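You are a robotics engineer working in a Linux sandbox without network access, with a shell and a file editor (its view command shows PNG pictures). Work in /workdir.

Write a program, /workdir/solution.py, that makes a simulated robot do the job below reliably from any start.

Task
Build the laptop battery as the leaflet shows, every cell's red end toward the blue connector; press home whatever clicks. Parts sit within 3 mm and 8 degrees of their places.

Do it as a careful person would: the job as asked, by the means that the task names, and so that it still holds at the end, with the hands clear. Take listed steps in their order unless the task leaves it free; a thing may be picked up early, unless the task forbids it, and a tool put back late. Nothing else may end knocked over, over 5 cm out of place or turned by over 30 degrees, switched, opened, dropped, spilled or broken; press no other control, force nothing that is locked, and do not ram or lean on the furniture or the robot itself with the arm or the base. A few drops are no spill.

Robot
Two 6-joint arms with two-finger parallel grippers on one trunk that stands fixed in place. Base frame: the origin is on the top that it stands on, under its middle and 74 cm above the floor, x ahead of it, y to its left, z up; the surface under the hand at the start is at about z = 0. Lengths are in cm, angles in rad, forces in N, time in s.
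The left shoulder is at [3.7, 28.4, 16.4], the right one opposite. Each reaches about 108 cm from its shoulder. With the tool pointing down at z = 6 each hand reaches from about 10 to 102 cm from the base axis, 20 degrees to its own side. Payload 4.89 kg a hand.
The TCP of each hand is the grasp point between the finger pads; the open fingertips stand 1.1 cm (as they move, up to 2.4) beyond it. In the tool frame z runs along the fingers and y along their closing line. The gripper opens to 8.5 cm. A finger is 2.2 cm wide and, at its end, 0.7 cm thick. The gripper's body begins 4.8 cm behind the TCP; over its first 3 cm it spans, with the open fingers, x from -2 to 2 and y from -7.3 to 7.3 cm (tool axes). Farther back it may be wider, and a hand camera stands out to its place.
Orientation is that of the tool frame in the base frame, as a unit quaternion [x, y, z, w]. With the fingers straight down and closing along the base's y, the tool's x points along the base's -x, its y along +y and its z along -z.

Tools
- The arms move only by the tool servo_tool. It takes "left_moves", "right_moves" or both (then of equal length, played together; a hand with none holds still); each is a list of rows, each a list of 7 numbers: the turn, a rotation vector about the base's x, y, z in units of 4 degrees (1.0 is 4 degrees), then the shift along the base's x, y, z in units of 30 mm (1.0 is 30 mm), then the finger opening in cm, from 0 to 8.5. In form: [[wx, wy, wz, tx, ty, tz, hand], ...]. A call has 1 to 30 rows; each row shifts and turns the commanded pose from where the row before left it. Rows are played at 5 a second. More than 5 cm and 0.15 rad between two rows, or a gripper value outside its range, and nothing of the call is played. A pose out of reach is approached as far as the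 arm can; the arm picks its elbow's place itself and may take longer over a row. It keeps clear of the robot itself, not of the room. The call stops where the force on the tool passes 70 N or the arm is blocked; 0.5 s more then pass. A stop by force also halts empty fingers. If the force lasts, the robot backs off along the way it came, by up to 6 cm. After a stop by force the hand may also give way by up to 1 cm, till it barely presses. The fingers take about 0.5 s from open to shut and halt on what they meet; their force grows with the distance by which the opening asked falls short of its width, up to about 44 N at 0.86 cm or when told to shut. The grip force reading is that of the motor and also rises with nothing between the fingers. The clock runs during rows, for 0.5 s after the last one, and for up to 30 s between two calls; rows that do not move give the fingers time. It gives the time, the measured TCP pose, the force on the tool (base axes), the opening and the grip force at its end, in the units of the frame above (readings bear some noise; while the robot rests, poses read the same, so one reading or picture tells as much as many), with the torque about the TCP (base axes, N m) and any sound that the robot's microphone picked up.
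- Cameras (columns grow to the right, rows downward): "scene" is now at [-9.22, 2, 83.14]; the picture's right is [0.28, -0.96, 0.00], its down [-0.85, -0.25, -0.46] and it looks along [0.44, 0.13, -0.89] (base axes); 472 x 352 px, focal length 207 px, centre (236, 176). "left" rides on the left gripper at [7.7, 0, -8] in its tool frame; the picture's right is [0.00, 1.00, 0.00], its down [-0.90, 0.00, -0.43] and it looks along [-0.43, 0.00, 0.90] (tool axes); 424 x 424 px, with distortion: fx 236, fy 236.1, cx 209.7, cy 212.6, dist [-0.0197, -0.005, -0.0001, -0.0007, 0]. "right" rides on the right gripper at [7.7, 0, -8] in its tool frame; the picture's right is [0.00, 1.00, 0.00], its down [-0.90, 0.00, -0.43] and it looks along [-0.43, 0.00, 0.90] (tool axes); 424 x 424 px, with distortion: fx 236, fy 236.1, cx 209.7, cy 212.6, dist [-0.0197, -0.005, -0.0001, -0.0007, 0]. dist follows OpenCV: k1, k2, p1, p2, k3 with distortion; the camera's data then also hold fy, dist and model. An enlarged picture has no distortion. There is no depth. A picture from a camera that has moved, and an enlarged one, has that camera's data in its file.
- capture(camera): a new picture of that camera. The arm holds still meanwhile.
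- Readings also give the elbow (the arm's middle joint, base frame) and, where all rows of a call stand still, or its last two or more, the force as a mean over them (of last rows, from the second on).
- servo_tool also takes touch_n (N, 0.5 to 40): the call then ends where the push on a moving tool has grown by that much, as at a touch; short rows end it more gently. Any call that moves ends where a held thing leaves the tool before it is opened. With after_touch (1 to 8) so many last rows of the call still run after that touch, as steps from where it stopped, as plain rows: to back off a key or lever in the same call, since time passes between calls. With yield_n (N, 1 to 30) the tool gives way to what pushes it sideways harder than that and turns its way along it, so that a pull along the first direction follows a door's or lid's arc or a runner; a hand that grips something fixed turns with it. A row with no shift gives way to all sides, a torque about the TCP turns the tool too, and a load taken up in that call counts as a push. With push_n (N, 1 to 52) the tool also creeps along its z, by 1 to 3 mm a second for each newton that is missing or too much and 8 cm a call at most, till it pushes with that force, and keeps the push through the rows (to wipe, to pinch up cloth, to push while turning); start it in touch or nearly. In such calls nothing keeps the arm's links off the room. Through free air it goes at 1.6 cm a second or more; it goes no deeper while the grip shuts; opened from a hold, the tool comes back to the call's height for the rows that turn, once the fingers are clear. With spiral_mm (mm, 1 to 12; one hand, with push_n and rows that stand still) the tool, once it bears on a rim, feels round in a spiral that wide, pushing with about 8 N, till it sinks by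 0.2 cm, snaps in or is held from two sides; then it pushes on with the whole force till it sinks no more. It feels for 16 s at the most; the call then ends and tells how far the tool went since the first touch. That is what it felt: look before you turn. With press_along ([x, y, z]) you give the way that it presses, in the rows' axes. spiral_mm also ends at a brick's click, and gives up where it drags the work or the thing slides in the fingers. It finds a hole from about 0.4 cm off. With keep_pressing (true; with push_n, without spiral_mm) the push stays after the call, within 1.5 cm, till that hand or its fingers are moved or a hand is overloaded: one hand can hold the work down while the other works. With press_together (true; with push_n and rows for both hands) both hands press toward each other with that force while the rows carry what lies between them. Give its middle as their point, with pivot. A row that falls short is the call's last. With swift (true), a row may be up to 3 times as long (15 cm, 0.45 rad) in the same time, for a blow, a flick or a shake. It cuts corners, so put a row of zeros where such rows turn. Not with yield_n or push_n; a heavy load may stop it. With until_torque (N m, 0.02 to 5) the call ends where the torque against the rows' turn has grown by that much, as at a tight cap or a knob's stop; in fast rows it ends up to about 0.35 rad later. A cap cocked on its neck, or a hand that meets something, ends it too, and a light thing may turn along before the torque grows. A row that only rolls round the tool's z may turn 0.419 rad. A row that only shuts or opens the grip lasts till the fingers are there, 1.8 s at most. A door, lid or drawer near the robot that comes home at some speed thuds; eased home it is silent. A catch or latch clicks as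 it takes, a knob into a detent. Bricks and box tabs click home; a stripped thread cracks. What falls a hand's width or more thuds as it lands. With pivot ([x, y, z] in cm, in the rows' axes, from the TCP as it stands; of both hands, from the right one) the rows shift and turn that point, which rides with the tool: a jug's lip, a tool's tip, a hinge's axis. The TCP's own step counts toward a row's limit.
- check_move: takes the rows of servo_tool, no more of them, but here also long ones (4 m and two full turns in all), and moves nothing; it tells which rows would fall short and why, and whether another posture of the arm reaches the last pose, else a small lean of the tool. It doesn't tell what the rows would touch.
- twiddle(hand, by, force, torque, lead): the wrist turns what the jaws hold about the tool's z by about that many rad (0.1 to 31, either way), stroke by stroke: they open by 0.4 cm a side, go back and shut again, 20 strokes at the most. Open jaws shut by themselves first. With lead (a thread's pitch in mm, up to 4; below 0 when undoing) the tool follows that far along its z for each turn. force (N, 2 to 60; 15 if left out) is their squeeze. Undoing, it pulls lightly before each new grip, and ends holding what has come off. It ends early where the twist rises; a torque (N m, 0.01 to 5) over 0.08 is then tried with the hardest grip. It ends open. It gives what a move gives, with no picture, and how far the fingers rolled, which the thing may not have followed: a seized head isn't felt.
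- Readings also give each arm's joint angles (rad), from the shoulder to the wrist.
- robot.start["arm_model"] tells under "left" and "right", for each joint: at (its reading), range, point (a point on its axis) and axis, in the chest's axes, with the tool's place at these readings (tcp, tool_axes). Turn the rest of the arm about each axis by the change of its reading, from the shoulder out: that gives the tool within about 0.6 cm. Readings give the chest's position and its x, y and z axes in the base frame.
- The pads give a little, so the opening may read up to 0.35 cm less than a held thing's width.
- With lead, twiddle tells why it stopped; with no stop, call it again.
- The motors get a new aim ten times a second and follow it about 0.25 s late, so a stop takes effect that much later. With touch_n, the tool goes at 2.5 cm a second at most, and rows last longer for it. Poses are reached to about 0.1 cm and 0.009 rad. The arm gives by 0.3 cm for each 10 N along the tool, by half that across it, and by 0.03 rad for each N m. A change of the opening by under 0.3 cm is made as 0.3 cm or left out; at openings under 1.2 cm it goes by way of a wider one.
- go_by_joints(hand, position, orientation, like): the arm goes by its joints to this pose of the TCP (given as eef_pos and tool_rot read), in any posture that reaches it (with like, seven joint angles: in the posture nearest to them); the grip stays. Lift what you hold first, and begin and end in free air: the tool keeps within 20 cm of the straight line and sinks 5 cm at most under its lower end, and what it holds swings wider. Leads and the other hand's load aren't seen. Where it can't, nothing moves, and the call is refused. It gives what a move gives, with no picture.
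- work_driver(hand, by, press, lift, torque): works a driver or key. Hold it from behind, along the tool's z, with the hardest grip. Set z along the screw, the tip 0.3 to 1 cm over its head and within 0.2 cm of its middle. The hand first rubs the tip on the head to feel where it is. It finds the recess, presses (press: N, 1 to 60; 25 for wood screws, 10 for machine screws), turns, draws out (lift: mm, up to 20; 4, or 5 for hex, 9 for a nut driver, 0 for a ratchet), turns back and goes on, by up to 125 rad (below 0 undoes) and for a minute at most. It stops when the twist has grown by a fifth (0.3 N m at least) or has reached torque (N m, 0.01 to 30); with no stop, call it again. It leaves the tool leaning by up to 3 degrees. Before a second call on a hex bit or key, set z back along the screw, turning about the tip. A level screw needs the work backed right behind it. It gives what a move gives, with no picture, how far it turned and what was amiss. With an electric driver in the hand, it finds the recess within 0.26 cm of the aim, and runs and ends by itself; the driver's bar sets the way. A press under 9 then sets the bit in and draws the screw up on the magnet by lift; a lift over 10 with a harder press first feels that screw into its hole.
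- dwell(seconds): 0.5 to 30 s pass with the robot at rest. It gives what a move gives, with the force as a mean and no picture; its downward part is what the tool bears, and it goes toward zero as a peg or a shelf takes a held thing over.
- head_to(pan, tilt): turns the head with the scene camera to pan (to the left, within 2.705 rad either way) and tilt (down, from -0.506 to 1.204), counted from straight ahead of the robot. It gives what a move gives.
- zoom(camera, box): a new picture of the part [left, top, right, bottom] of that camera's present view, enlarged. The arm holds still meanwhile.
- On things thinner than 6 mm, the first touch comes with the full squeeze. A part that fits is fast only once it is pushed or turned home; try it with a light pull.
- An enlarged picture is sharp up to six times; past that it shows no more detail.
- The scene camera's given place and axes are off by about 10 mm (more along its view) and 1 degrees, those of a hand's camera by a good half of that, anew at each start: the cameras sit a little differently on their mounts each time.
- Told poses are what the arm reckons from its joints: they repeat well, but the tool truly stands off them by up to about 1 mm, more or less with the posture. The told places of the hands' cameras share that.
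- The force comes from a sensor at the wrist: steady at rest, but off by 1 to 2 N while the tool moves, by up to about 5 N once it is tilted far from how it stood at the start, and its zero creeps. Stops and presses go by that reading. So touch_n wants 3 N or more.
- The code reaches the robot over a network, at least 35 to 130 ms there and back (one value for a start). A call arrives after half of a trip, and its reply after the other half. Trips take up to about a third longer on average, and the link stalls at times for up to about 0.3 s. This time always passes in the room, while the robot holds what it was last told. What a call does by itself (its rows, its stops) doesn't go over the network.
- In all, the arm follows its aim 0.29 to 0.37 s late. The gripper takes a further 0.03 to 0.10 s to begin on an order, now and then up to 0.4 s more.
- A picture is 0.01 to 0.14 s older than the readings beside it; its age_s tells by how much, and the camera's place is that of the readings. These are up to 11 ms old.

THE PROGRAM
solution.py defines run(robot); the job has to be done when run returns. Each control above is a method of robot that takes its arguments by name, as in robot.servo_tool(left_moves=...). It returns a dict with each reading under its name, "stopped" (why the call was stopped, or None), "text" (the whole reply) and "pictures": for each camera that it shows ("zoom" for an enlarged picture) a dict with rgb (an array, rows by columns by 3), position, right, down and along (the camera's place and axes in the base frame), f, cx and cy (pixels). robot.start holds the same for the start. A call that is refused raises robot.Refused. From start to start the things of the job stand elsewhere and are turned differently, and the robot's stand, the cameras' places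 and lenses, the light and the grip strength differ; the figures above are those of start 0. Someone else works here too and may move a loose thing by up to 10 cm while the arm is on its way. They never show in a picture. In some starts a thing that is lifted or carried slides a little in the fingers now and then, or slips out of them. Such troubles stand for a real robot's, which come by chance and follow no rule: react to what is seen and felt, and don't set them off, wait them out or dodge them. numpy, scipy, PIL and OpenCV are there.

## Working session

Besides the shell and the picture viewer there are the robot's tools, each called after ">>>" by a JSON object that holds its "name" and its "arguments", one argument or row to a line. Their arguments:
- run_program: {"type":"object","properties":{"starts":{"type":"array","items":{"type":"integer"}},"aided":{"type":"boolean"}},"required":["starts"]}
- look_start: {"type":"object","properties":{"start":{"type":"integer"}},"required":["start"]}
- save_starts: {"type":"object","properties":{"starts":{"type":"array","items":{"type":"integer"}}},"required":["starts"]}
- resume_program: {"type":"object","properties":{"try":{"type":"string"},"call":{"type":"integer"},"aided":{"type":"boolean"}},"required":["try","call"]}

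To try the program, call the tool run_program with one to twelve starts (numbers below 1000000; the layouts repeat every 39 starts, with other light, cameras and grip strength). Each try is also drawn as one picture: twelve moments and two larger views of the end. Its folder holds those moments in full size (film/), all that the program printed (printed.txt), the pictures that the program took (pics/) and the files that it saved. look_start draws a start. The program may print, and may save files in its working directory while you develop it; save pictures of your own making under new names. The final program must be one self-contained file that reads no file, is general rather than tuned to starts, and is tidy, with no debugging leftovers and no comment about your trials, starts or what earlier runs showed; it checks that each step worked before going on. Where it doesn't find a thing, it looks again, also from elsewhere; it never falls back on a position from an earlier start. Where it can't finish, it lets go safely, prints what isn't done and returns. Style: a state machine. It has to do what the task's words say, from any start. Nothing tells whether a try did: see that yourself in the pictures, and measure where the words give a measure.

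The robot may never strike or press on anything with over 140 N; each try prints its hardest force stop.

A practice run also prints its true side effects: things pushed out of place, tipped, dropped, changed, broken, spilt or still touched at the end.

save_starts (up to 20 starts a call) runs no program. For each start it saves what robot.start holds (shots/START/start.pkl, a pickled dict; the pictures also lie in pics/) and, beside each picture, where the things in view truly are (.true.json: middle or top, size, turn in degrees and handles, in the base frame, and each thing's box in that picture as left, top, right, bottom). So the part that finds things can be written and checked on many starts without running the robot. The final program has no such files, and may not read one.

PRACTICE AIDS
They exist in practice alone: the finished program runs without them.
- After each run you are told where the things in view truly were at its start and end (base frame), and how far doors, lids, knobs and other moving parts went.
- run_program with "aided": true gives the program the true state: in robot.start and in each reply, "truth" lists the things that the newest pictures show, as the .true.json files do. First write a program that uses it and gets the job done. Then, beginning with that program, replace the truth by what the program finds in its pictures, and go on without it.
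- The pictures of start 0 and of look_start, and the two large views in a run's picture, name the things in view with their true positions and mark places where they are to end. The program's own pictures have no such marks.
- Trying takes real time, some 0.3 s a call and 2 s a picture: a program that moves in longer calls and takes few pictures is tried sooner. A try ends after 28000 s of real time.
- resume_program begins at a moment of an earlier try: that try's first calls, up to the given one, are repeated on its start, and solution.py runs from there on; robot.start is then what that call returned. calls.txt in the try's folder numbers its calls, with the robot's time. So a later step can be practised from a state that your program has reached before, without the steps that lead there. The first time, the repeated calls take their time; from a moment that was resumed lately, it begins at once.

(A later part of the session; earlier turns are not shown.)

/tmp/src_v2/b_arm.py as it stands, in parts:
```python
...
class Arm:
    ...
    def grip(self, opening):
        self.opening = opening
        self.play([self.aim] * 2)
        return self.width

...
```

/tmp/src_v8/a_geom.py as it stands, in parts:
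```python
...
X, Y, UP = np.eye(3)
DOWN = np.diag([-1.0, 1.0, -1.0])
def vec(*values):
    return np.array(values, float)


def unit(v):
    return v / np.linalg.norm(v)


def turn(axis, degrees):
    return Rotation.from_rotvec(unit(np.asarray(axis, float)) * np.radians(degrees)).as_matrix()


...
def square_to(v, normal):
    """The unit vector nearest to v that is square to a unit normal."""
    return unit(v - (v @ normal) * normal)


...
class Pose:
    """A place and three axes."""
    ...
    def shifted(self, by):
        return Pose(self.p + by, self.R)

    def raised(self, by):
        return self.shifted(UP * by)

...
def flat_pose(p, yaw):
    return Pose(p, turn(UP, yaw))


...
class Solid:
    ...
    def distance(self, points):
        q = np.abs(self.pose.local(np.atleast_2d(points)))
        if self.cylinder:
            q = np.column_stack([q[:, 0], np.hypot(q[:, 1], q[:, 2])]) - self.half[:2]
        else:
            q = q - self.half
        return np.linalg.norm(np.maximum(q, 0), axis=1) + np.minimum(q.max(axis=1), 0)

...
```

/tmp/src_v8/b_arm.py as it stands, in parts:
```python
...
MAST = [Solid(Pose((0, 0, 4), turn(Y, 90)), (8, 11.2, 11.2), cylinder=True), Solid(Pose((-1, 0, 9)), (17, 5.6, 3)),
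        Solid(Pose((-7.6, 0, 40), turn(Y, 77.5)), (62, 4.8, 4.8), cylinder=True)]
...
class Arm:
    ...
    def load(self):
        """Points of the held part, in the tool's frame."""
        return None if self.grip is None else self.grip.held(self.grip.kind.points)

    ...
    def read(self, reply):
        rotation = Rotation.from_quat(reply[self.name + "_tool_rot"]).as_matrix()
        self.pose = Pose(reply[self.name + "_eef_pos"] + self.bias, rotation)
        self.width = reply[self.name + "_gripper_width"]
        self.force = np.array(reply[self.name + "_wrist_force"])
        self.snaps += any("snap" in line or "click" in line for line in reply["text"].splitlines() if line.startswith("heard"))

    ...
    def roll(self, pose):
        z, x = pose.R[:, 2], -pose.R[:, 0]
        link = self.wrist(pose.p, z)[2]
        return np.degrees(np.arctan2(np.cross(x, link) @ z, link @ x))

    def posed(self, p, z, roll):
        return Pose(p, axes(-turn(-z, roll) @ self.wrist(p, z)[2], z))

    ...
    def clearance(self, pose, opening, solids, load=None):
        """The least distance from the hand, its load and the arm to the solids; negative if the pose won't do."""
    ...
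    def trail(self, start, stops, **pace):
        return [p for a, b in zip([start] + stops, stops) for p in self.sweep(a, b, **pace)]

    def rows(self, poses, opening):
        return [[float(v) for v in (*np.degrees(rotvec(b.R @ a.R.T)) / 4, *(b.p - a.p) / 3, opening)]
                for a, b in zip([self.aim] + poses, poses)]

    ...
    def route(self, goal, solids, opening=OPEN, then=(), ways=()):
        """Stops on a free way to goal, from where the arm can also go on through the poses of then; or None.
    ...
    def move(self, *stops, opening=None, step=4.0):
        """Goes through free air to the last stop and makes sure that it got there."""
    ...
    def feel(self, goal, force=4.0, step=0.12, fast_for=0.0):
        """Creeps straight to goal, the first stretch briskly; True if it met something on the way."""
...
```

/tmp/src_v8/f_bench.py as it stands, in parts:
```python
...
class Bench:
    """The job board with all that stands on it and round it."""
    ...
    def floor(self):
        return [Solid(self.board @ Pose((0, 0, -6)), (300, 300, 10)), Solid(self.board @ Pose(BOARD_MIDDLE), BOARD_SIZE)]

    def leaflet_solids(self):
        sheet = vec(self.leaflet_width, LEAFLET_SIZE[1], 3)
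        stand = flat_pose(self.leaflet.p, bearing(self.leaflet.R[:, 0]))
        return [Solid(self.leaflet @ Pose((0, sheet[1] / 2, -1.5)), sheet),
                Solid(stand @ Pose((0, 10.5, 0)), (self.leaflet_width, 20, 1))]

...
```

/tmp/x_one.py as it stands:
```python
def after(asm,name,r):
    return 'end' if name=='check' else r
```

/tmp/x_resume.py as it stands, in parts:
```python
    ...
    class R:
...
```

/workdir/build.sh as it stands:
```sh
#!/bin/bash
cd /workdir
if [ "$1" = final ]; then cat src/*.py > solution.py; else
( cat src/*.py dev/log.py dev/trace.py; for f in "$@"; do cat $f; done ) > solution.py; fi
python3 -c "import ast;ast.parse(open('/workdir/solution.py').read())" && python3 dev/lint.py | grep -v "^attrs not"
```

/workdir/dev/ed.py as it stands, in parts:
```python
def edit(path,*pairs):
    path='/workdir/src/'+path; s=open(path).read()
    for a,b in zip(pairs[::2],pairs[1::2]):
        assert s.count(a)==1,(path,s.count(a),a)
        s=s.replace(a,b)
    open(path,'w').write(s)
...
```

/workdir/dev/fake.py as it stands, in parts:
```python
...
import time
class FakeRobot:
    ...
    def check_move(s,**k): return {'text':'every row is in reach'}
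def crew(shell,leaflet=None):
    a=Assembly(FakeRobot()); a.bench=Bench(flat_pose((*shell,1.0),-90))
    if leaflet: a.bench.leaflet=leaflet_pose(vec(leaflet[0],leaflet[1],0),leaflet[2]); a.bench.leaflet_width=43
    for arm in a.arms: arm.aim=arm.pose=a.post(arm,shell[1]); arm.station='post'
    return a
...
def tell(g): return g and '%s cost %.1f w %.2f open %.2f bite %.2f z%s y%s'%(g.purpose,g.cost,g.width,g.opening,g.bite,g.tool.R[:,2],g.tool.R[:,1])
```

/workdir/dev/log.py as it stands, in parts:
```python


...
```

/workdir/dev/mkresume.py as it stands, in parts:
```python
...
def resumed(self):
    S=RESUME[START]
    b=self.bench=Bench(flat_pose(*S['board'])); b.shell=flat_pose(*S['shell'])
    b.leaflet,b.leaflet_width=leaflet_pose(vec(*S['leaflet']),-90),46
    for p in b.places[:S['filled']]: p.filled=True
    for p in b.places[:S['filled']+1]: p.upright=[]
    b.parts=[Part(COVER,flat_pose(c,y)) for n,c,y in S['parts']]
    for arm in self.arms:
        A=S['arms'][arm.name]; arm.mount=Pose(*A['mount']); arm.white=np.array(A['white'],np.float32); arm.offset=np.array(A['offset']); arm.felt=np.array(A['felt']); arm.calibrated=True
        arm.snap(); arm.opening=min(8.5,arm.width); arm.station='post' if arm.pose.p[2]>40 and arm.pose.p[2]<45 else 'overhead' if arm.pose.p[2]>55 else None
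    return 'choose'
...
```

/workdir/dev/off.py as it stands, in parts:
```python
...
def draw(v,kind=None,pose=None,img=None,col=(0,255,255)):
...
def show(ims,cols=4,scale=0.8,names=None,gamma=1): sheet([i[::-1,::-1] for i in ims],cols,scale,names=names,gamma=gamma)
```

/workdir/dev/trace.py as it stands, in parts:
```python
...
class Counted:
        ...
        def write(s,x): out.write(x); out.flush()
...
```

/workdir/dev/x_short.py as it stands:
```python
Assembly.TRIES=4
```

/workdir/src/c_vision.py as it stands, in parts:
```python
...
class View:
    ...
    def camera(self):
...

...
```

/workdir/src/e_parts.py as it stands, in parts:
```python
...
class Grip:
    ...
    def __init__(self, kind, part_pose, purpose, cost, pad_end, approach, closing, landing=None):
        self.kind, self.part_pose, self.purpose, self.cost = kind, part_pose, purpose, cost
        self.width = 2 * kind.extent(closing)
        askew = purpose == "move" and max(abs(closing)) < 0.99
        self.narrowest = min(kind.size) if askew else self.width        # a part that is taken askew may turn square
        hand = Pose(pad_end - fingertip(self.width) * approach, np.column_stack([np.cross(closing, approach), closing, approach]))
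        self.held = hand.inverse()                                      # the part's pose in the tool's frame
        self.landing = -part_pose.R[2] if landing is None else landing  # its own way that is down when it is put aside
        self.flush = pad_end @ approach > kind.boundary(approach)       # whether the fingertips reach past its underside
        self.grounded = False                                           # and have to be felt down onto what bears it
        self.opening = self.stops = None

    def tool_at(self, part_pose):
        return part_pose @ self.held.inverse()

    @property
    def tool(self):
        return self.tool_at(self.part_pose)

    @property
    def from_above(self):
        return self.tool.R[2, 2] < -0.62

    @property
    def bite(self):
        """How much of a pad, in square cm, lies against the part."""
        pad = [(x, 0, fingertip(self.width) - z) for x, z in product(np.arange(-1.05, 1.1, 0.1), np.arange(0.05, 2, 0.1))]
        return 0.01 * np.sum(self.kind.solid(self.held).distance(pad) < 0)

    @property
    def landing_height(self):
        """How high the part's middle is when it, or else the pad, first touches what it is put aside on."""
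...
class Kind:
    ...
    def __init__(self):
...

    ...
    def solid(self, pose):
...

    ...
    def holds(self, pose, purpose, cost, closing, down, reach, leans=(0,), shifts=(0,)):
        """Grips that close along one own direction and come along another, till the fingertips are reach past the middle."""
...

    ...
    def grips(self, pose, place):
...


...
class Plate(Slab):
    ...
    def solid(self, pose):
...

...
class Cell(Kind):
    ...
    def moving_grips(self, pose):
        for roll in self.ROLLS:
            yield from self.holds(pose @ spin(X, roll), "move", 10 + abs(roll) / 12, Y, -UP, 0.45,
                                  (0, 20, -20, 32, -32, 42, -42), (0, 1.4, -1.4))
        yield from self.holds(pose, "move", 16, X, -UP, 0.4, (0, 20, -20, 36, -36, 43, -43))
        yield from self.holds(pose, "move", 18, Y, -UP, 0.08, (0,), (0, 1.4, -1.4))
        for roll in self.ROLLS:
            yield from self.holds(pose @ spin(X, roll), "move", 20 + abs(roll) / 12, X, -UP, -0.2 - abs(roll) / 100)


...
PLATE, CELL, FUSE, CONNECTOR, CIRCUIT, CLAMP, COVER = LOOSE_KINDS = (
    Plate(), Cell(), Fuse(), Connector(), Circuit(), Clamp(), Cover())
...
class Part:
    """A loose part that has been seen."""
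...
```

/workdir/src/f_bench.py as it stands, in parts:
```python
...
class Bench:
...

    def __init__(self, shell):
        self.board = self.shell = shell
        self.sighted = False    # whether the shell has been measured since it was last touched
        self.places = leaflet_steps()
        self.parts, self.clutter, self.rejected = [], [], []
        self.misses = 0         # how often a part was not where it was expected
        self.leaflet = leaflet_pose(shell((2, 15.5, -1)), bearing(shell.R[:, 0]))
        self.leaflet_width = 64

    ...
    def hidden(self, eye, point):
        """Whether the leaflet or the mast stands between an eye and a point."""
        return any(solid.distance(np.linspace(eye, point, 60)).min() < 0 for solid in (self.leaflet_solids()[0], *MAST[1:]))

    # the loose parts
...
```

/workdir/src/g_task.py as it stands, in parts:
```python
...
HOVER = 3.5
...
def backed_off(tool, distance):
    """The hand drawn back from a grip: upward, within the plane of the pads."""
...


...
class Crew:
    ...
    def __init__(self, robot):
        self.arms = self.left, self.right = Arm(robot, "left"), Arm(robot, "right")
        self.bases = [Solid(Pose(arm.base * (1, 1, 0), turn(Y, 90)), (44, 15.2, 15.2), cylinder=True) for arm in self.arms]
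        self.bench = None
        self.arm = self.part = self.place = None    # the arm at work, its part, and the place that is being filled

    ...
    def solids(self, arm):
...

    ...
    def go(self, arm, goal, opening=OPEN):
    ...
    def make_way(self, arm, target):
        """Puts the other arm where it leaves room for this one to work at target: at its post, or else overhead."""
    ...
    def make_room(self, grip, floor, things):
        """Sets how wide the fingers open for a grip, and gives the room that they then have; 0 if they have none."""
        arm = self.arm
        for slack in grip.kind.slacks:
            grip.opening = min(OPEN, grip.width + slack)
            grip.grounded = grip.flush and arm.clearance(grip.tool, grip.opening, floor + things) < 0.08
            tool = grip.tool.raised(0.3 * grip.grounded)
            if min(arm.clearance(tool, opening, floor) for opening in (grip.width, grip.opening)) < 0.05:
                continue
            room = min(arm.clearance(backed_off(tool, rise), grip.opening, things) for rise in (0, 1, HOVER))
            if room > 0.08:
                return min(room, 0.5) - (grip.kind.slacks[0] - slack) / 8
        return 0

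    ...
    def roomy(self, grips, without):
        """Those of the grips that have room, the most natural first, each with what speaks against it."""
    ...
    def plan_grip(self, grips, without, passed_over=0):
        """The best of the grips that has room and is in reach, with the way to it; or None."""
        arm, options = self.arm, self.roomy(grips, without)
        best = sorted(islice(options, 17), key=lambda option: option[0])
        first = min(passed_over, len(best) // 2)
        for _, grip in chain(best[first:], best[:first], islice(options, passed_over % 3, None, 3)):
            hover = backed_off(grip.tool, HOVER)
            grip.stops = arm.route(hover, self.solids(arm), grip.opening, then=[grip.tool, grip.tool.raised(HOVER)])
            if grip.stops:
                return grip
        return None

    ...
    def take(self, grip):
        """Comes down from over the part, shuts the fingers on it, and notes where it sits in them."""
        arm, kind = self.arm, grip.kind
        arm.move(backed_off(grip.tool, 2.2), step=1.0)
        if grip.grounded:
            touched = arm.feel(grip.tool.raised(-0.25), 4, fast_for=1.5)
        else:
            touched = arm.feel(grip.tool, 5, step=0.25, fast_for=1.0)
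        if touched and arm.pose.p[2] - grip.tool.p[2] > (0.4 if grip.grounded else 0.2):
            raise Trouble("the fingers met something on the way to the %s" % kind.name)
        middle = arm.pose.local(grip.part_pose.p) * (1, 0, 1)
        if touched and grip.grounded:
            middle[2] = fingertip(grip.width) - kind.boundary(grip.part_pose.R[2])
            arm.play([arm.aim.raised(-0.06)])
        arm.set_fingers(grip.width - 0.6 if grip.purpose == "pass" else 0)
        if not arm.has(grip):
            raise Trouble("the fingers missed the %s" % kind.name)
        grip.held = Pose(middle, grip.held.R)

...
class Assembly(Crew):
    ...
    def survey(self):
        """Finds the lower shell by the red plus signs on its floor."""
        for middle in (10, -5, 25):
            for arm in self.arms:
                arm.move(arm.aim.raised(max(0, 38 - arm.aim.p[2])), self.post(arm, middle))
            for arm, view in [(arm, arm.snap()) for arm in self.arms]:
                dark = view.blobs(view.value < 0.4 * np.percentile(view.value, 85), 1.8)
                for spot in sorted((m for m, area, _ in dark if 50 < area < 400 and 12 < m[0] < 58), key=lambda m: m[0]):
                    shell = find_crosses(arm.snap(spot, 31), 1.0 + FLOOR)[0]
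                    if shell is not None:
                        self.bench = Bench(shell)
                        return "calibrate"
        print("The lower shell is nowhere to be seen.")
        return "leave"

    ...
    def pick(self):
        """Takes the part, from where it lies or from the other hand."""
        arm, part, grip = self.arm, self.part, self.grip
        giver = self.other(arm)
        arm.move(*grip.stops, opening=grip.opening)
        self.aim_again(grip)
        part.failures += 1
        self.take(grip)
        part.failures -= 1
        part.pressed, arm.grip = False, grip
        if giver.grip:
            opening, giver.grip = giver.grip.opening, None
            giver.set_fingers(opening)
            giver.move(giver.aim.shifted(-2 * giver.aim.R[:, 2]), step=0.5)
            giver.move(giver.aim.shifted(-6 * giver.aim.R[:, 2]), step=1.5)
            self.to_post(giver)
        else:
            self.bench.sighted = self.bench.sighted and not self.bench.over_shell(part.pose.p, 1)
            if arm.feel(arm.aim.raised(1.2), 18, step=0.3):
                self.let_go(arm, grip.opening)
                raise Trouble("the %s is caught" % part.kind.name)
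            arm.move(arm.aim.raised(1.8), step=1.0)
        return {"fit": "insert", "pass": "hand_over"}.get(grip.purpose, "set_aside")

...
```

```bash
cd /workdir && sed -n '200,225p' runs/038_start64/calls.txt | cut -c1-100 | head -3; tail -28 runs/038_start64/calls.txt | tr '\n' ';'; cat > /tmp/a.py <<'E'
exec(open('/workdir/dev/fake.py').read())
D,arms,V=load('038_start64')
show([draw(V[i]) for i in (54,55,56)],3,0.9,names=[54,55,56])
for ghost in (0,1):
    a=crew((34.8,10.5),(52.84,11.18,-90)); a.bench.sighted=True
    pose=flat_pose((14.33,40.48,0.97),-104.1)
    a.left.aim=a.left.pose=a.left.posed(vec(25,14,62),-UP,0); a.left.station='overhead'
    a.right.aim=a.right.pose=V[56].tool; a.right.station=None
    a.arm=a.right; a.part=Part(CELL,pose); a.bench.parts=[a.part]+[Part(CONNECTOR,flat_pose((11.57,46.08,.65),0))]*ghost; a.place=a.bench.places[9]
    print([ (round(c,1),tell(g),a.arm.roll(g.tool)) for c,g in a.roomy(CELL.grips(pose,a.place),a.part)])
    g=a.plan_grip(CELL.grips(pose,a.place),a.part); print(tell(g), g and [s.p for s in g.stops])
print(V[55].camera.p,V[56].camera.p)
E
python3 /tmp/a.py
```

```text
200 245.7 s check_move
201 247.4 s servo_tool
202 247.5 s zoom
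695 827.5 s zoom;696 827.7 s check_move;697 829.4 s servo_tool;698 829.5 s check_move;699 832.3 s servo_tool;700 832.4 s check_move;701 836.9 s servo_tool;702 838.0 s servo_tool;703 839.1 s servo_tool;704 839.2 s zoom;705 839.5 s check_move;706 839.6 s check_move;707 839.8 s check_move;708 839.9 s check_move;709 840.0 s check_move;710 845.5 s servo_tool;711 845.6 s zoom;712 847.6 s check_move;713 847.8 s check_move;714 847.9 s check_move;715 848.0 s check_move;716 848.2 s check_move;717 848.3 s check_move;718 848.4 s check_move;719 854.9 s servo_tool;720 856.0 s servo_tool;721 856.2 s check_move;722 858.9 s servo_tool;[(np.float64(18.4), 'move cost 19.0 w 6.50 open 7.60 bite 0.93 z[-0.57  0.14 -0.81] y[-0.24 -0.97  0.  ]', np.float64(104.23680966812678)), (np.float64(19.0), 'move cost 19.6 w 6.50 open 7.60 bite 0.80 z[-0.66  0.17 -0.73] y[-0.24 -0.97  0.  ]', np.float64(107.89137849361636)), (np.float64(21.9), 'move cost 22.3 w 6.50 open 7.60 bite 0.42 z[-0.46  0.11 -0.88] y[-0.24 -0.97  0.  ]', np.float64(100.87191751283662))]
move cost 19.0 w 6.50 open 7.60 bite 0.93 z[-0.57  0.14 -0.81] y[-0.24 -0.97  0.  ] [array([15.3 , 40.24,  6.1 ])]
[(np.float64(18.4), 'move cost 19.0 w 6.50 open 7.60 bite 0.93 z[-0.57  0.14 -0.81] y[-0.24 -0.97  0.  ]', np.float64(104.23680966812678)), (np.float64(19.0), 'move cost 19.6 w 6.50 open 7.60 bite 0.80 z[-0.66  0.17 -0.73] y[-0.24 -0.97  0.  ]', np.float64(107.89137849361636)), (np.float64(21.9), 'move cost 22.3 w 6.50 open 7.60 bite 0.42 z[-0.46  0.11 -0.88] y[-0.24 -0.97  0.  ]', np.float64(100.87191751283662))]
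move cost 19.0 w 6.50 open 7.60 bite 0.93 z[-0.57  0.14 -0.81] y[-0.24 -0.97  0.  ] [array([15.3 , 40.24,  6.1 ])]
[10.83 40.53 27.99] [29.57 36.84 23.36]
```

View /tmp/m.png

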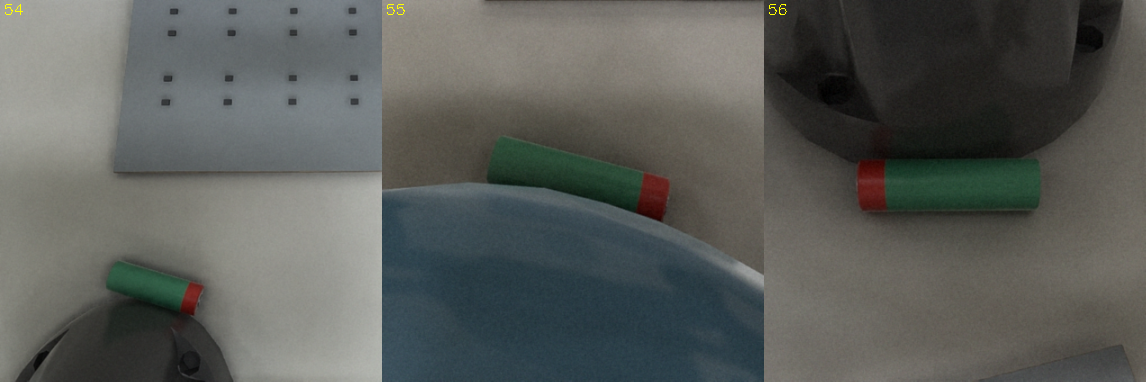

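```bash
cd /workdir && cat > /tmp/x_probe.py <<'E'
def checkpoint(asm):
    b=asm.bench; arm=asm.arm=asm.right; asm.place=b.places[9]
    asm.part=Part(CELL,flat_pose((14.33,40.48,0.97),-104.1)); b.parts.append(asm.part)
    asm.make_way(arm,asm.part.pose.p)
    asm.go(arm,Pose((27,37,16),DOWN@turn(UP,-105)))
    robot=arm.robot
    def ask(stops,opening):
        for step in (2.5,4,6,9):
            poses=arm.trail(arm.aim,stops,step=step,swing=3*step)
            if len(poses)<=30: break
        return len(poses),robot.check_move(right_moves=arm.rows(poses,opening))['text'].replace('\n',' ')[:330]
    for lean in (36,43,52,60):
        for g in CELL.holds(asm.part.pose,'move',0,X,-UP,0.4,(lean,-lean)):
            if g.tool.R[0,2]<0 and arm.roll(g.tool)>0:
                print('lean',lean,'floor %.2f'%arm.clearance(g.tool,7.6,b.floor()))
                for out in (0,1,2,3):
                    t=g.tool.shifted(vec(out,-out/4,0)); print('  out',out,ask([t.shifted(vec(3,0,3)),t],7.6))
    raise KeyboardInterrupt
E
./build.sh /tmp/x_resume.py /tmp/x_probe.py
```

```text
unused globals []
attrs never used []
lines 2513 longest 145
```

>>> {"name": "resume_program", "arguments": {
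  "try": "036_start64",
  "call": 495,
  "aided": true
}}

```text
start 64: the program ran to its end; ended at 612 s after 23 calls; force stops 0; side effects: none; picture: runs/039_start64/film.png
truly, at the start (base frame, cm): green battery cell middle [43.6, 38.5, 1.9], turned 111.0 degrees; green battery cell middle [44.5, 27.2, 1.9], turned -68.0 degrees; cell clamp middle [36.5, -7.5, 2.0], turned -82.0 degrees; cell clamp middle [36.5, -12.7, 2.0], turned -100.0 degrees; cell clamp middle [36.5, -17.9, 2.0], turned -86.0 degrees; connector block middle [40.4, -4.0, 1.6], turned 47.0 degrees; thermal fuse middle [42.6, -31.4, 0.4], turned -30.0 degrees; upper battery shell middle [44.5, 10.5, 1.8], turned -90.0 degrees; battery leaflet middle [62.7, 11.2, 13.3], turned -90.0 degrees
truly, at the end (base frame, cm): contact plate middle [34.6, 21.6, 2.1], turned -90.0 degrees; green battery cell middle [14.4, 40.5, 0.9], turned -104.0 degrees; protection board middle [26.8, 10.5, 2.0], turned -90.0 degrees; upper battery shell middle [44.5, 10.5, 1.8], turned -90.0 degrees; lower battery shell middle [34.8, 10.5, 2.2], turned -90.0 degrees; grey job board middle [35.3, 10.5, 1.0], turned -90.0 degrees; battery leaflet middle [62.7, 11.2, 13.3], turned -90.0 degrees
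real 8 s | 2 seen, off: [] | 26 notes:   File "solution.py", line 2070, in run |   File "solution.py", line 2638, in g |   File "solution.py", line 2747, in checkpoint | KeyboardInterrupt
```

```bash
cd /workdir && cut -c1-400 runs/039_start64/trace.txt | grep -v FINAL | head -40
```

```text
lean 36 floor 0.79
  out 0 (12, "right hand would fall short: row 12 (row 12: the arm would meet the robot's body; short by 1.9 cm and 0.0 rad; no clear posture reaches the last pose from here; it does with the tool turned by [0.384, 0.279, -0.209] rad about the base axes)")
  out 1 (12, 'every row is in reach')
  out 2 (12, 'every row is in reach')
  out 3 (12, 'every row is in reach')
lean 43 floor 0.31
  out 0 (12, "right hand would fall short: row 12 (row 12: the arm would meet the robot's body; short by 1.6 cm and 0.0 rad; no clear posture reaches the last pose from here; it does with the tool turned by [0.349, 0.297, -0.244] rad about the base axes)")
  out 1 (12, 'every row is in reach')
  out 2 (12, 'every row is in reach')
  out 3 (12, 'every row is in reach')
lean 52 floor -0.63
  out 0 (13, "right hand would fall short: row 13 (row 13: the arm would meet the robot's body; short by 1.3 cm and 0.0 rad; another posture of the arm reaches the last pose)")
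  out 1 (13, 'every row is in reach')
  out 2 (13, 'every row is in reach')
  out 3 (13, 'every row is in reach')
lean 60 floor -2.34
  out 0 (14, 'every row is in reach')
  out 1 (14, 'every row is in reach')
  out 2 (14, 'every row is in reach')
  out 3 (14, 'every row is in reach')
Traceback (most recent call last):
  File "solution.py", line 2667, in run
    asm=ASM[0]=Assembly(Counted(robot)); asm.run()
                                         ~~~~~~~^^
  File "solution.py", line 2070, in run
    state = getattr(self, state)()
  File "solution.py", line 2638, in g
    if name=='choose': checkpoint(self)
                       ~~~~~~~~~~^^^^^^
  File "solution.py", line 2747, in checkpoint
    raise KeyboardInterrupt
KeyboardInterrupt
```

```bash
cd /workdir && python3 - <<'E'
s=open('/tmp/x_probe.py').read()
i=s.index('    for lean in (36')
s=s[:i]+'''    for lean in (28,36,43,48):
      for reach in (0.75,0.4,0.0):
        for g in CELL.holds(asm.part.pose,'move',0,X,-UP,reach,(lean,-lean)):
            if g.tool.R[0,2]<0 and arm.roll(g.tool)>0:
                r=[]
                for out in (0,0.2,0.4,0.6,0.8,1.0):
                    t=g.tool.shifted(out*unit(vec(1,-0.25,0))); r.append(int('every row' in ask([t.shifted(vec(3,0,3)),t],7.6)[1]))
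                print('lean',lean,'reach',reach,'floor %.2f'%arm.clearance(g.tool,7.6,b.floor()),r,'bite %.2f'%g.bite)
    raise KeyboardInterrupt
'''
open('/tmp/x_probe.py','w').write(s)
E
./build.sh /tmp/x_resume.py /tmp/x_probe.py
```

```text
unused globals []
attrs never used []
lines 2513 longest 145
```

>>> {"name": "resume_program", "arguments": {
  "try": "036_start64",
  "call": 495,
  "aided": true
}}

```text
start 64: the program ran to its end; ended at 617 s after 79 calls; force stops 0; side effects: none; picture: runs/040_start64/film.png
truly, at the start (base frame, cm): green battery cell middle [43.6, 38.5, 1.9], turned 111.0 degrees; green battery cell middle [44.5, 27.2, 1.9], turned -68.0 degrees; cell clamp middle [36.5, -7.5, 2.0], turned -82.0 degrees; cell clamp middle [36.5, -12.7, 2.0], turned -100.0 degrees; cell clamp middle [36.5, -17.9, 2.0], turned -86.0 degrees; connector block middle [40.4, -4.0, 1.6], turned 47.0 degrees; thermal fuse middle [42.6, -31.4, 0.4], turned -30.0 degrees; upper battery shell middle [44.5, 10.5, 1.8], turned -90.0 degrees; battery leaflet middle [62.7, 11.2, 13.3], turned -90.0 degrees
truly, at the end (base frame, cm): contact plate middle [34.6, 21.6, 2.1], turned -90.0 degrees; green battery cell middle [14.4, 40.5, 0.9], turned -104.0 degrees; protection board middle [26.8, 10.5, 2.0], turned -90.0 degrees; upper battery shell middle [44.5, 10.5, 1.8], turned -90.0 degrees; lower battery shell middle [34.8, 10.5, 2.2], turned -90.0 degrees; grey job board middle [35.3, 10.5, 1.0], turned -90.0 degrees; battery leaflet middle [62.7, 11.2, 13.3], turned -90.0 degrees
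real 16 s | 2 seen, off: [] | 18 notes:   File "solution.py", line 2070, in run |   File "solution.py", line 2638, in g |   File "solution.py", line 2749, in checkpoint | KeyboardInterrupt
```

```bash
cd /workdir && cut -c1-400 runs/040_start64/trace.txt | grep lean
```

```text
lean 28 reach 0.75 floor 0.47 [0, 0, 0, 1, 1, 1] bite 1.64
lean 28 reach 0.4 floor 0.82 [0, 0, 0, 1, 1, 1] bite 1.08
lean 28 reach 0.0 floor 1.22 [0, 0, 0, 0, 0, 1] bite 0.47
lean 36 reach 0.75 floor 0.44 [0, 1, 1, 1, 1, 1] bite 1.42
lean 36 reach 0.4 floor 0.79 [0, 0, 0, 1, 1, 1] bite 0.93
lean 36 reach 0.0 floor 1.19 [0, 0, 0, 0, 1, 1] bite 0.39
lean 43 reach 0.75 floor -0.04 [1, 1, 1, 1, 1, 1] bite 1.28
lean 43 reach 0.4 floor 0.31 [0, 0, 1, 1, 1, 1] bite 0.80
lean 43 reach 0.0 floor 0.71 [0, 0, 0, 0, 1, 1] bite 0.34
lean 48 reach 0.75 floor -0.42 [1, 1, 1, 1, 1, 1] bite 1.17
lean 48 reach 0.4 floor -0.23 [0, 0, 1, 1, 1, 1] bite 0.76
lean 48 reach 0.0 floor -0.37 [0, 0, 0, 1, 1, 1] bite 0.33
```

```bash
cd /workdir && cat > /tmp/e.py <<'E'
exec(open('/workdir/dev/ed.py').read())
edit('e_parts.py','''        yield from self.holds(pose, "move", 16, X, -UP, 0.4, (0, 20, -20, 36, -36, 43, -43))
''','''        yield from self.holds(pose, "move", 16, X, -UP, 0.4, (0, 20, -20, 36, -36))
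        yield from self.holds(pose, "move", 17, X, -UP, 0.72, (39, -39), (0.35, -0.35, 0.65, -0.65))
''')
edit('g_task.py','(44, 15.2, 15.2), cylinder=True)','(48, 15.2, 15.2), cylinder=True)','self.bench = Bench(shell)','self.bench = Bench(shell, self.bases)')
edit('f_bench.py','''    def __init__(self, shell):
        self.board = self.shell = shell
''','''    def __init__(self, shell, bases):
        self.board = self.shell = shell
        self.bases = bases      # of the arms, as wide as their feet
''','''        """Whether the leaflet or the mast stands between an eye and a point."""
        return any(solid.distance(np.linspace(eye, point, 60)).min() < 0 for solid in (self.leaflet_solids()[0], *MAST[1:]))
''','''        """Whether the leaflet, the mast or an arm's base stands between an eye and a point."""
        sight = np.linspace(eye, point, 60)
        return (any(solid.distance(sight).min() < 0 for solid in (self.leaflet_solids()[0], *MAST[1:]))
                or any(base.distance(sight).min() < -1.2 for base in self.bases))
''')
E
python3 /tmp/e.py; sed -i "s/a.bench=Bench(flat_pose((\*shell,1.0),-90))/a.bench=Bench(flat_pose((*shell,1.0),-90),a.bases)/" dev/fake.py; sed -i "s/Bench(flat_pose(\*S\['board'\]))/Bench(flat_pose(*S['board']),self.bases)/" dev/mkresume.py; python3 dev/mkresume.py 036_start64:9:495 036_start63:16:972; ./build.sh /tmp/x_resume.py /tmp/x_one.py
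```

```text
dict_keys([64, 63]) [6.0, 42.0, 0.0]
unused globals []
attrs never used []
lines 2517 longest 145
```

>>> {"name": "resume_program", "arguments": {
  "try": "036_start64",
  "call": 495,
  "aided": true
}}

```text
start 64: the program ran to its end; ended at 1411 s after 879 calls; force stops 0; side effects: none; picture: runs/041_start64/film.png
truly, at the start (base frame, cm): green battery cell middle [43.6, 38.5, 1.9], turned 111.0 degrees; green battery cell middle [44.5, 27.2, 1.9], turned -68.0 degrees; cell clamp middle [36.5, -7.5, 2.0], turned -82.0 degrees; cell clamp middle [36.5, -12.7, 2.0], turned -100.0 degrees; cell clamp middle [36.5, -17.9, 2.0], turned -86.0 degrees; connector block middle [40.4, -4.0, 1.6], turned 47.0 degrees; thermal fuse middle [42.6, -31.4, 0.4], turned -30.0 degrees; upper battery shell middle [44.5, 10.5, 1.8], turned -90.0 degrees; battery leaflet middle [62.7, 11.2, 13.3], turned -90.0 degrees
truly, at the end (base frame, cm): contact plate middle [34.6, 21.6, 2.1], turned -90.0 degrees; contact plate middle [34.5, 14.7, 2.1], turned -90.0 degrees; contact plate middle [34.5, 7.9, 2.1], turned -90.0 degrees; contact plate middle [34.5, 1.0, 2.1], turned -90.0 degrees; green battery cell middle [33.4, 18.2, 2.1], turned -90.0 degrees; green battery cell middle [14.4, 40.5, 0.9], turned -104.0 degrees; green battery cell middle [33.4, 11.4, 2.1], turned -90.0 degrees; green battery cell middle [35.7, 18.2, 2.1], turned -90.0 degrees; green battery cell middle [35.7, 4.5, 2.1], turned -90.0 degrees; green battery cell middle [35.7, 11.4, 2.1], turned -90.0 degrees; protection board middle [26.8, 10.5, 2.0], turned -90.0 degrees; cell clamp middle [36.5, -7.5, 2.0], turned -82.0 degrees; cell clamp middle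 [36.5, -12.7, 2.0], turned -100.0 degrees; cell clamp middle [36.5, -17.9, 2.0], turned -86.0 degrees; connector block middle [40.4, -4.0, 1.6], turned 7.0 degrees; thermal fuse middle [42.6, -31.4, 0.4], turned -30.0 degrees
real 777 s | 9 seen, off: ['3:plate[ 0.1 -0.   0. ] y0 t10'] | 2 notes: The cell at (6.0, -1.4) cm from the shell's middle could not be put in | Not done: cell at (6.0, -1.4) cm from the shell's middle; thermal fuse
```

```bash
cd /workdir && cut -c1-200 runs/041_start64/trace.txt | grep -v "FINAL\|take_in" | head -60
```

```text
[search] t=607 call=2 cell [ 5.97 -1.35]
   NEW v4 connector [40.38 -4.01  1.65] T[40.4, -4.0, 1.6] y7 t90
   NEW v4 cell clamp [36.46 -7.49  2.05] T[36.5, -7.5, 2.0] y-82 t0
   NEW v5 upper shell [44.68 14.4   1.49] T[44.5, 10.5, 1.8] y-90 t0
   NEW v7 protection board [26.9  10.83  2.  ] T[26.8, 10.5, 2.0] y-90 t0
   NEW v8 cell clamp [ 36.48 -17.91   2.05] T[36.5, -17.9, 2.0] y-86 t0
   NEW v8 cell clamp [ 36.48 -12.69   2.05] T[36.5, -12.7, 2.0] y-100 t0
   NEW v11 cell [14.22 40.78  0.32] T[14.4, 40.5, 0.9] y-104 t180
[examine] t=631 call=27 cell [ 5.97 -1.35]
   shell v12 [34.78 10.52  1.05] y-89.99 d[-0.01  0.01] [34.8, 10.5, 2.2]
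   recognise cell v[14, 15] #5 sup 0.63 [14.34 40.49  0.96] y-104.4 t0.0 R2[ 0. -0.  1.] T[14.4, 40.5, 0.9] y-104 t180
   plan right None 5.7s
[clear_way] t=660 call=98 
[examine] t=660 call=98 cell [ 5.97 -1.35]
   recognise cell v[16, 17] #9 sup 0.66 [14.33 40.47  1.01] y-104.2 t0.0 R2[ 0. -0.  1.] T[14.4, 40.5, 0.9] y-104 t180
   plan right None 5.6s
[clear_way] t=692 call=132 
[nudge] t=692 call=132 
[examine] t=707 call=138 cell [ 5.97 -1.35]
   recognise cell v[18, 19] #13 sup 0.71 [14.37 40.51  0.99] y-104.2 t0.0 R2[-0. -0.  1.] T[14.4, 40.5, 0.9] y-104 t180
   plan right None 5.8s
[clear_way] t=726 call=163 
[nudge] t=726 call=163 
[examine] t=743 call=170 cell [ 5.97 -1.35]
   recognise cell v[20, 21] #17 sup 0.59 [14.29 40.46  0.99] y-104.3 t0.0 R2[ 0. -0.  1.] T[14.4, 40.5, 0.9] y-104 t180
   plan right None 5.2s
[clear_way] t=758 call=192 
[nudge] t=758 call=192 
[examine] t=773 call=198 cell [ 5.97 -1.35]
   recognise cell v[22, 23] #21 sup 0.69 [14.36 40.48  0.98] y-104.2 t0.0 R2[-0.  0.  1.] T[14.4, 40.5, 0.9] y-104 t180
   plan right None 5.5s
[clear_way] t=797 call=242 
[nudge] t=797 call=242 
[examine] t=814 call=249 cell [ 5.97 -1.35]
   recognise cell v[24, 25] #25 sup 0.68 [14.34 40.47  1.  ] y-104.4 t0.0 R2[-0. -0.  1.] T[14.4, 40.5, 0.9] y-104 t180
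   plan right None 5.6s
[clear_way] t=829 call=273 
[nudge] t=829 call=273 
[examine] t=842 call=277 cell [ 5.97 -1.35]
   recognise cell v[26, 27] #29 sup 0.67 [14.32 40.46  1.01] y-104.2 t0.0 R2[-0. -0.  1.] T[14.4, 40.5, 0.9] y-104 t180
   plan right None 5.4s
[clear_way] t=859 call=302 
[nudge] t=859 call=302 
[examine] t=874 call=308 cell [ 5.97 -1.35]
   recognise cell v[28, 29] #33 sup 0.71 [14.34 40.48  0.97] y-104.2 t0.0 R2[-0. -0.  1.] T[14.4, 40.5, 0.9] y-104 t180
   plan right None 5.3s
[clear_way] t=897 call=353 
[nudge] t=897 call=353 
[examine] t=914 call=360 cell [ 5.97 -1.35]
   recognise cell v[30, 31] #37 sup 0.68 [14.33 40.44  1.01] y-104.3 t0.0 R2[ 0. -0.  1.] T[14.4, 40.5, 0.9] y-104 t180
   plan right None 5.4s
[clear_way] t=931 call=384 
[nudge] t=931 call=384 
[examine] t=944 call=388 cell [ 5.97 -1.35]
   recognise cell v[32, 33] #41 sup 0.64 [14.33 40.47  1.02] y-104.2 t0.0 R2[ 0. -0.  1.] T[14.4, 40.5, 0.9] y-104 t180
   plan right None 5.7s
[clear_way] t=963 call=422 
[nudge] t=963 call=422 
[examine] t=976 call=426 cell [ 5.97 -1.35]
   recognise cell v[34, 35] #45 sup 0.66 [14.38 40.5   1.  ] y-104.2 t0.0 R2[-0. -0.  1.] T[14.4, 40.5, 0.9] y-104 t180
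```

```bash
cd /workdir && python3 - <<'E'
s=open('/tmp/x_probe.py').read()
i=s.index('    for lean in (28')
s=s[:i]+'''    for c,g in asm.roomy(CELL.grips(asm.part.pose,asm.place),asm.part):
        r=[int('every row' in ask([g.tool.shifted(vec(3,0,3)),g.tool,g.tool.raised(h)],7.6)[1]) for h in (0.01,0.5,1,2,3.5,5)]
        print('lean cost %.1f'%c,g.tool.p,g.tool.R[:,2],'bite %.2f'%g.bite,r,[int('every row' in ask([g.tool.raised(3.5).shifted(vec(3+o,0,0)),g.tool.raised(3.5).shifted(vec(o,0,0))],7.6)[1]) for o in (0,0.3,0.6,1,1.5)])
    raise KeyboardInterrupt
'''
open('/tmp/x_probe.py','w').write(s)
E
./build.sh /tmp/x_resume.py /tmp/x_probe.py
```

```text
unused globals []
attrs never used []
lines 2517 longest 145
```

>>> {"name": "resume_program", "arguments": {
  "try": "036_start64",
  "call": 495,
  "aided": true
}}

```text
start 64: the program ran to its end; ended at 618 s after 73 calls; force stops 0; side effects: none; picture: runs/042_start64/film.png
truly, at the start (base frame, cm): green battery cell middle [43.6, 38.5, 1.9], turned 111.0 degrees; green battery cell middle [44.5, 27.2, 1.9], turned -68.0 degrees; cell clamp middle [36.5, -7.5, 2.0], turned -82.0 degrees; cell clamp middle [36.5, -12.7, 2.0], turned -100.0 degrees; cell clamp middle [36.5, -17.9, 2.0], turned -86.0 degrees; connector block middle [40.4, -4.0, 1.6], turned 47.0 degrees; thermal fuse middle [42.6, -31.4, 0.4], turned -30.0 degrees; upper battery shell middle [44.5, 10.5, 1.8], turned -90.0 degrees; battery leaflet middle [62.7, 11.2, 13.3], turned -90.0 degrees
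truly, at the end (base frame, cm): contact plate middle [34.6, 21.6, 2.1], turned -90.0 degrees; green battery cell middle [14.4, 40.5, 0.9], turned -104.0 degrees; protection board middle [26.8, 10.5, 2.0], turned -90.0 degrees; upper battery shell middle [44.5, 10.5, 1.8], turned -90.0 degrees; lower battery shell middle [34.8, 10.5, 2.2], turned -90.0 degrees; grey job board middle [35.3, 10.5, 1.0], turned -90.0 degrees; battery leaflet middle [62.7, 11.2, 13.3], turned -90.0 degrees
real 20 s | 2 seen, off: [] | 12 notes:   File "solution.py", line 2074, in run |   File "solution.py", line 2642, in g |   File "solution.py", line 2748, in checkpoint | KeyboardInterrupt
```

```bash
cd /workdir && cut -c1-400 runs/042_start64/trace.txt | grep lean
```

```text
lean cost 18.4 [15.3  40.24  2.6 ] [-0.57  0.14 -0.81] bite 0.93 [0, 0, 0, 0, 0, 0] [0, 0, 0, 1, 1]
lean cost 20.0 [15.03 40.3   2.27] [-0.61  0.15 -0.78] bite 1.65 [0, 0, 0, 0, 0, 0] [0, 0, 0, 0, 1]
lean cost 20.0 [15.71 40.13  2.27] [-0.61  0.15 -0.78] bite 0.91 [1, 0, 0, 0, 0, 0] [0, 0, 1, 1, 1]
lean cost 21.0 [14.74 40.38  2.27] [-0.61  0.15 -0.78] bite 1.78 [0, 0, 0, 0, 0, 0] [0, 0, 0, 0, 0]
lean cost 20.3 [16.   40.06  2.27] [-0.61  0.15 -0.78] bite 0.56 [1, 1, 0, 0, 0, 0] [0, 1, 1, 1, 1]
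lean cost 21.9 [15.33 40.23  2.9 ] [-0.46  0.11 -0.88] bite 0.42 [0, 0, 0, 0, 0, 0] [0, 0, 0, 1, 1]
```

```bash
cd /workdir && grep -n "backed_off" src/*.py | cut -c1-170; cat > /tmp/e.py <<'E'
exec(open('/workdir/dev/ed.py').read())
edit('e_parts.py','''    @property
    def bite(self):
''','''    @property
    def way_out(self):
        """The way that the hand comes and goes: upward within the plane of the pads, or backward if it leans far."""
        _, closing, approach = self.tool.R.T
        return -approach if self.purpose == "move" and approach[2] > -0.79 else square_to(UP, closing)

    @property
    def bite(self):
''')
edit('g_task.py','arm.clearance(backed_off(tool, rise), grip.opening, things)','arm.clearance(tool.shifted(rise * grip.way_out), grip.opening, things)',
'''            hover = backed_off(grip.tool, HOVER)
            grip.stops = arm.route(hover, self.solids(arm), grip.opening, then=[grip.tool, grip.tool.raised(HOVER)])
''','''            hover = grip.tool.shifted(HOVER * grip.way_out)
            grip.stops = arm.route(hover, self.solids(arm), grip.opening, then=[grip.tool, hover])
''','arm.move(backed_off(grip.tool, 2.2), step=1.0)','arm.move(grip.tool.shifted(2.2 * grip.way_out), step=1.0)',
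'if arm.feel(arm.aim.raised(1.2), 18, step=0.3):','if arm.feel(arm.aim.shifted(1.2 * grip.way_out), 18, step=0.3):',
'arm.move(arm.aim.raised(1.8), step=1.0)','arm.move(arm.aim.shifted(1.8 * grip.way_out), step=1.0)')
E
python3 /tmp/e.py; ./build.sh /tmp/x_resume.py /tmp/x_one.py dev/x_short.py
```

```text
src/g_task.py:16:def backed_off(tool, distance):
src/g_task.py:201:            room = min(arm.clearance(backed_off(tool, rise), grip.opening, things) for rise in (0, 1, HOVER))
src/g_task.py:247:            hover = backed_off(grip.tool, HOVER)
src/g_task.py:269:        arm.move(backed_off(grip.tool, 2.2), step=1.0)
src/g_task.py:299:        arm.move(backed_off(arm.aim, 1.0), step=0.35)
src/g_task.py:300:        arm.move(backed_off(arm.aim, HOVER), step=1.5)
src/g_task.py:837:                arm.feel(backed_off(arm.aim, 2.5).shifted(outward), 20, step=0.4)
unused globals []
attrs never used []
lines 2523 longest 145
```

>>> {"name": "resume_program", "arguments": {
  "try": "036_start64",
  "call": 495,
  "aided": true
}}

```text
start 64: the program ran to its end; ended at 797 s after 206 calls; force stops 0; side effects: none; picture: runs/043_start64/film.png
truly, at the start (base frame, cm): green battery cell middle [43.6, 38.5, 1.9], turned 111.0 degrees; green battery cell middle [44.5, 27.2, 1.9], turned -68.0 degrees; cell clamp middle [36.5, -7.5, 2.0], turned -82.0 degrees; cell clamp middle [36.5, -12.7, 2.0], turned -100.0 degrees; cell clamp middle [36.5, -17.9, 2.0], turned -86.0 degrees; connector block middle [40.4, -4.0, 1.6], turned 47.0 degrees; thermal fuse middle [42.6, -31.4, 0.4], turned -30.0 degrees; upper battery shell middle [44.5, 10.5, 1.8], turned -90.0 degrees; battery leaflet middle [62.7, 11.2, 13.3], turned -90.0 degrees
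truly, at the end (base frame, cm): contact plate middle [34.6, 21.6, 2.1], turned -90.0 degrees; contact plate middle [34.5, 14.7, 2.1], turned -90.0 degrees; contact plate middle [34.5, 7.9, 2.1], turned -90.0 degrees; contact plate middle [34.5, 1.0, 2.1], turned -90.0 degrees; green battery cell middle [33.4, 18.2, 2.1], turned -90.0 degrees; green battery cell middle [14.4, 40.5, 0.9], turned -104.0 degrees; green battery cell middle [33.4, 11.4, 2.1], turned -90.0 degrees; green battery cell middle [35.7, 18.2, 2.1], turned -90.0 degrees; green battery cell middle [35.7, 4.5, 2.1], turned -90.0 degrees; green battery cell middle [35.7, 11.4, 2.1], turned -90.0 degrees; protection board middle [26.8, 10.5, 2.0], turned -90.0 degrees; cell clamp middle [36.5, -7.5, 2.0], turned -82.0 degrees; cell clamp middle [36.5, -12.7, 2.0], turned -100.0 degrees; cell clamp middle [36.5, -17.9, 2.0], turned -86.0 degrees; connector block middle [40.4, -4.0, 1.6], turned 7.0 degrees; thermal fuse middle [42.6, -31.4, 0.4], turned -30.0 degrees
real 181 s | 9 seen, off: ['3:plate[ 0.1 -0.   0. ] y0 t10'] | 6 notes: pick: the fingers missed the cell | recover: the right arm was stopped: stopped in row 2 (right hand): the | The cell at (6.0, -1.4) cm from the shell's middle could not be put in | Not done: cell at (6.0, -1.4) cm from the shell's middle; thermal fuse
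```

```bash
cd /workdir && cut -c1-200 runs/043_start64/trace.txt | grep -v "FINAL\|take_in\|NEW" | head -40
```

```text
[search] t=607 call=2 cell [ 5.97 -1.35]
[examine] t=630 call=26 cell [ 5.97 -1.35]
   shell v12 [34.78 10.54  1.05] y-89.95 d[-0.03  0.01] [34.8, 10.5, 2.2]
   recognise cell v[14, 15] #5 sup 0.61 [14.34 40.48  0.97] y-104.6 t0.0 R2[ 0. -0.  1.] T[14.4, 40.5, 0.9] y-104 t180
   plan right move cost 20.6 open 7.60 roll 105 z[-0.61  0.16 -0.78] 3.9s
[pick] t=658 call=89 
   #7 cell v[16] sup 0.79 [14.31 40.44  0.97] y-104.0 t0.0 d[-0.02 -0.04  0.  ] w[-0.   0.   0.5] T[14.4, 40.5, 0.9] y-104 t180
   take w 0.00 (6.50) F [0.6 0.4 0. ]
pick: the fingers missed the cell
[recover] t=670 call=96 
   feel (20,) free left [ 1.25 -0.27  1.48] F [ 0.5  0.6 -0.2] w 0.61 
[examine] t=675 call=99 cell [ 5.97 -1.35]
   shell v17 [34.78 10.55  1.05] y-90.12 d[-0.01 -0.  ] [34.8, 10.5, 2.2]
   recognise cell v[19, 20] #13 sup 0.73 [14.33 40.48  1.  ] y-104.1 t0.0 R2[ 0. -0.  1.] T[14.4, 40.5, 0.9] y-104 t180
   plan right move cost 20.6 open 7.60 roll 106 z[-0.61  0.15 -0.78] 3.6s
[pick] t=718 call=151 
   #15 cell v[21] sup 0.80 [14.35 40.4   1.  ] y-103.7 t0.0 d[ 0.02 -0.07 -0.  ] w[-0.   0.   0.4] T[14.4, 40.5, 0.9] y-104 t180
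   take w 0.00 (6.50) F [0.5 0.2 0. ]
pick: the fingers missed the cell
[recover] t=727 call=156 
   feel (20,) free left [ 1.08 -0.26  1.31] F [ 0.3  0.8 -1.1] w 0.61 
[examine] t=731 call=159 cell [ 5.97 -1.35]
   shell v22 [34.77 10.5   1.05] y-90.02 d[ 0.05 -0.01] [34.8, 10.5, 2.2]
   recognise cell v[24, 25] #19 sup 0.70 [14.35 40.51  1.  ] y-104.2 t0.0 R2[ 0. -0.  1.] T[14.4, 40.5, 0.9] y-104 t180
   plan right move cost 20.6 open 7.60 roll 105 z[-0.61  0.15 -0.78] 3.3s
[pick] t=773 call=189 
   #21 cell v[26] sup 0.80 [14.36 40.43  1.  ] y-103.4 t0.0 d[ 0.01 -0.08 -0.  ] w[-0.   0.   0.8] T[14.4, 40.5, 0.9] y-104 t180
   take w 0.00 (6.50) F [ 0.6  0.2 -0.1]
pick: the fingers missed the cell
[recover] t=782 call=194 
   !! stopped in row 2 (right hand): the arm was blocked (arm near the robot's body); the commanded pose is now the measured one t=782.3 [16.95 39.8   3.87]
recover: the right arm was stopped: stopped in row 2 (right hand): the arm was blocked (arm near the robot's body); the commanded pose is now the measured one
[recover] t=782 call=195 
   feel (20,) free left [ 0.01 -0.   -2.5 ] F [0.5 0.5 0.2] w 0.61 
The cell at (6.0, -1.4) cm from the shell's middle could not be put in.
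[leave] t=784 call=197 
Not done: cell at (6.0, -1.4) cm from the shell's middle; thermal fuse at (10.9, -1.6) cm from the shell's middle; connector at (10.9, 0.6) cm from the shell's middle; protection board at (-0.9, 2.4) 
```

```bash
cd /workdir && cat > /tmp/e.py <<'E'
exec(open('/workdir/dev/ed.py').read())
edit('e_parts.py','''        """The way that the hand comes and goes: upward within the plane of the pads, or backward if it leans far."""
        _, closing, approach = self.tool.R.T
        return -approach if self.purpose == "move" and approach[2] > -0.79 else square_to(UP, closing)
''','''        """The way that the hand comes and goes, within the plane of the pads."""
        _, closing, approach = self.tool.R.T
        return square_to(-approach * (1, 1, 0.6) if self.sidelong else UP, closing)
''','''        self.opening = self.stops = None
''','''        self.sidelong = False                                           # whether the hand comes in from the side
        self.opening = self.stops = None
''','''        yield from self.holds(pose, "move", 17, X, -UP, 0.72, (39, -39), (0.35, -0.35, 0.65, -0.65))
''','''        for grip in self.holds(pose, "move", 17, X, -UP, 0.72, (41, -41), (0.5, -0.5)):
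            grip.sidelong = True
            yield grip
''')
E
python3 /tmp/e.py; ./build.sh /tmp/x_resume.py /tmp/x_one.py dev/x_short.py
```

```text
unused globals []
attrs never used []
lines 2526 longest 145
```

>>> {"name": "resume_program", "arguments": {
  "try": "036_start64",
  "call": 495,
  "aided": true
}}

```text
start 64: the program ran to its end; ended at 745 s after 131 calls; force stops 0; side effects: none; picture: runs/044_start64/film.png
truly, at the start (base frame, cm): green battery cell middle [43.6, 38.5, 1.9], turned 111.0 degrees; green battery cell middle [44.5, 27.2, 1.9], turned -68.0 degrees; cell clamp middle [36.5, -7.5, 2.0], turned -82.0 degrees; cell clamp middle [36.5, -12.7, 2.0], turned -100.0 degrees; cell clamp middle [36.5, -17.9, 2.0], turned -86.0 degrees; connector block middle [40.4, -4.0, 1.6], turned 47.0 degrees; thermal fuse middle [42.6, -31.4, 0.4], turned -30.0 degrees; upper battery shell middle [44.5, 10.5, 1.8], turned -90.0 degrees; battery leaflet middle [62.7, 11.2, 13.3], turned -90.0 degrees
truly, at the end (base frame, cm): contact plate middle [34.5, 14.7, 2.1], turned -90.0 degrees; contact plate middle [34.5, 7.9, 2.1], turned -90.0 degrees; contact plate middle [34.5, 1.0, 2.1], turned -90.0 degrees; green battery cell middle [33.4, 18.2, 2.1], turned -90.0 degrees; green battery cell middle [33.4, 4.5, 2.1], turned -90.0 degrees; green battery cell middle [33.4, 11.4, 2.1], turned -90.0 degrees; green battery cell middle [35.7, 18.2, 2.1], turned -90.0 degrees; green battery cell middle [35.7, 4.5, 2.1], turned -90.0 degrees; green battery cell middle [35.7, 11.4, 2.1], turned -90.0 degrees; protection board middle [26.8, 10.5, 2.0], turned -90.0 degrees; cell clamp middle [36.5, -7.5, 2.0],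 turned -82.0 degrees; connector block middle [40.4, -4.0, 1.6], turned -14.0 degrees; upper battery shell middle [44.5, 10.5, 1.8], turned -90.0 degrees; lower battery shell middle [34.8, 10.5, 2.2], turned -90.0 degrees; grey job board middle [35.3, 10.5, 1.0], turned -90.0 degrees; battery leaflet middle [62.7, 11.2, 13.3], turned -90.0 degrees
real 156 s | 9 seen, off: ['3:plate[ 0.1 -0.   0. ] y0 t10'] | 1 notes: Not done: thermal fuse at (10.9, -1.6) cm from the shell's middle; con
```

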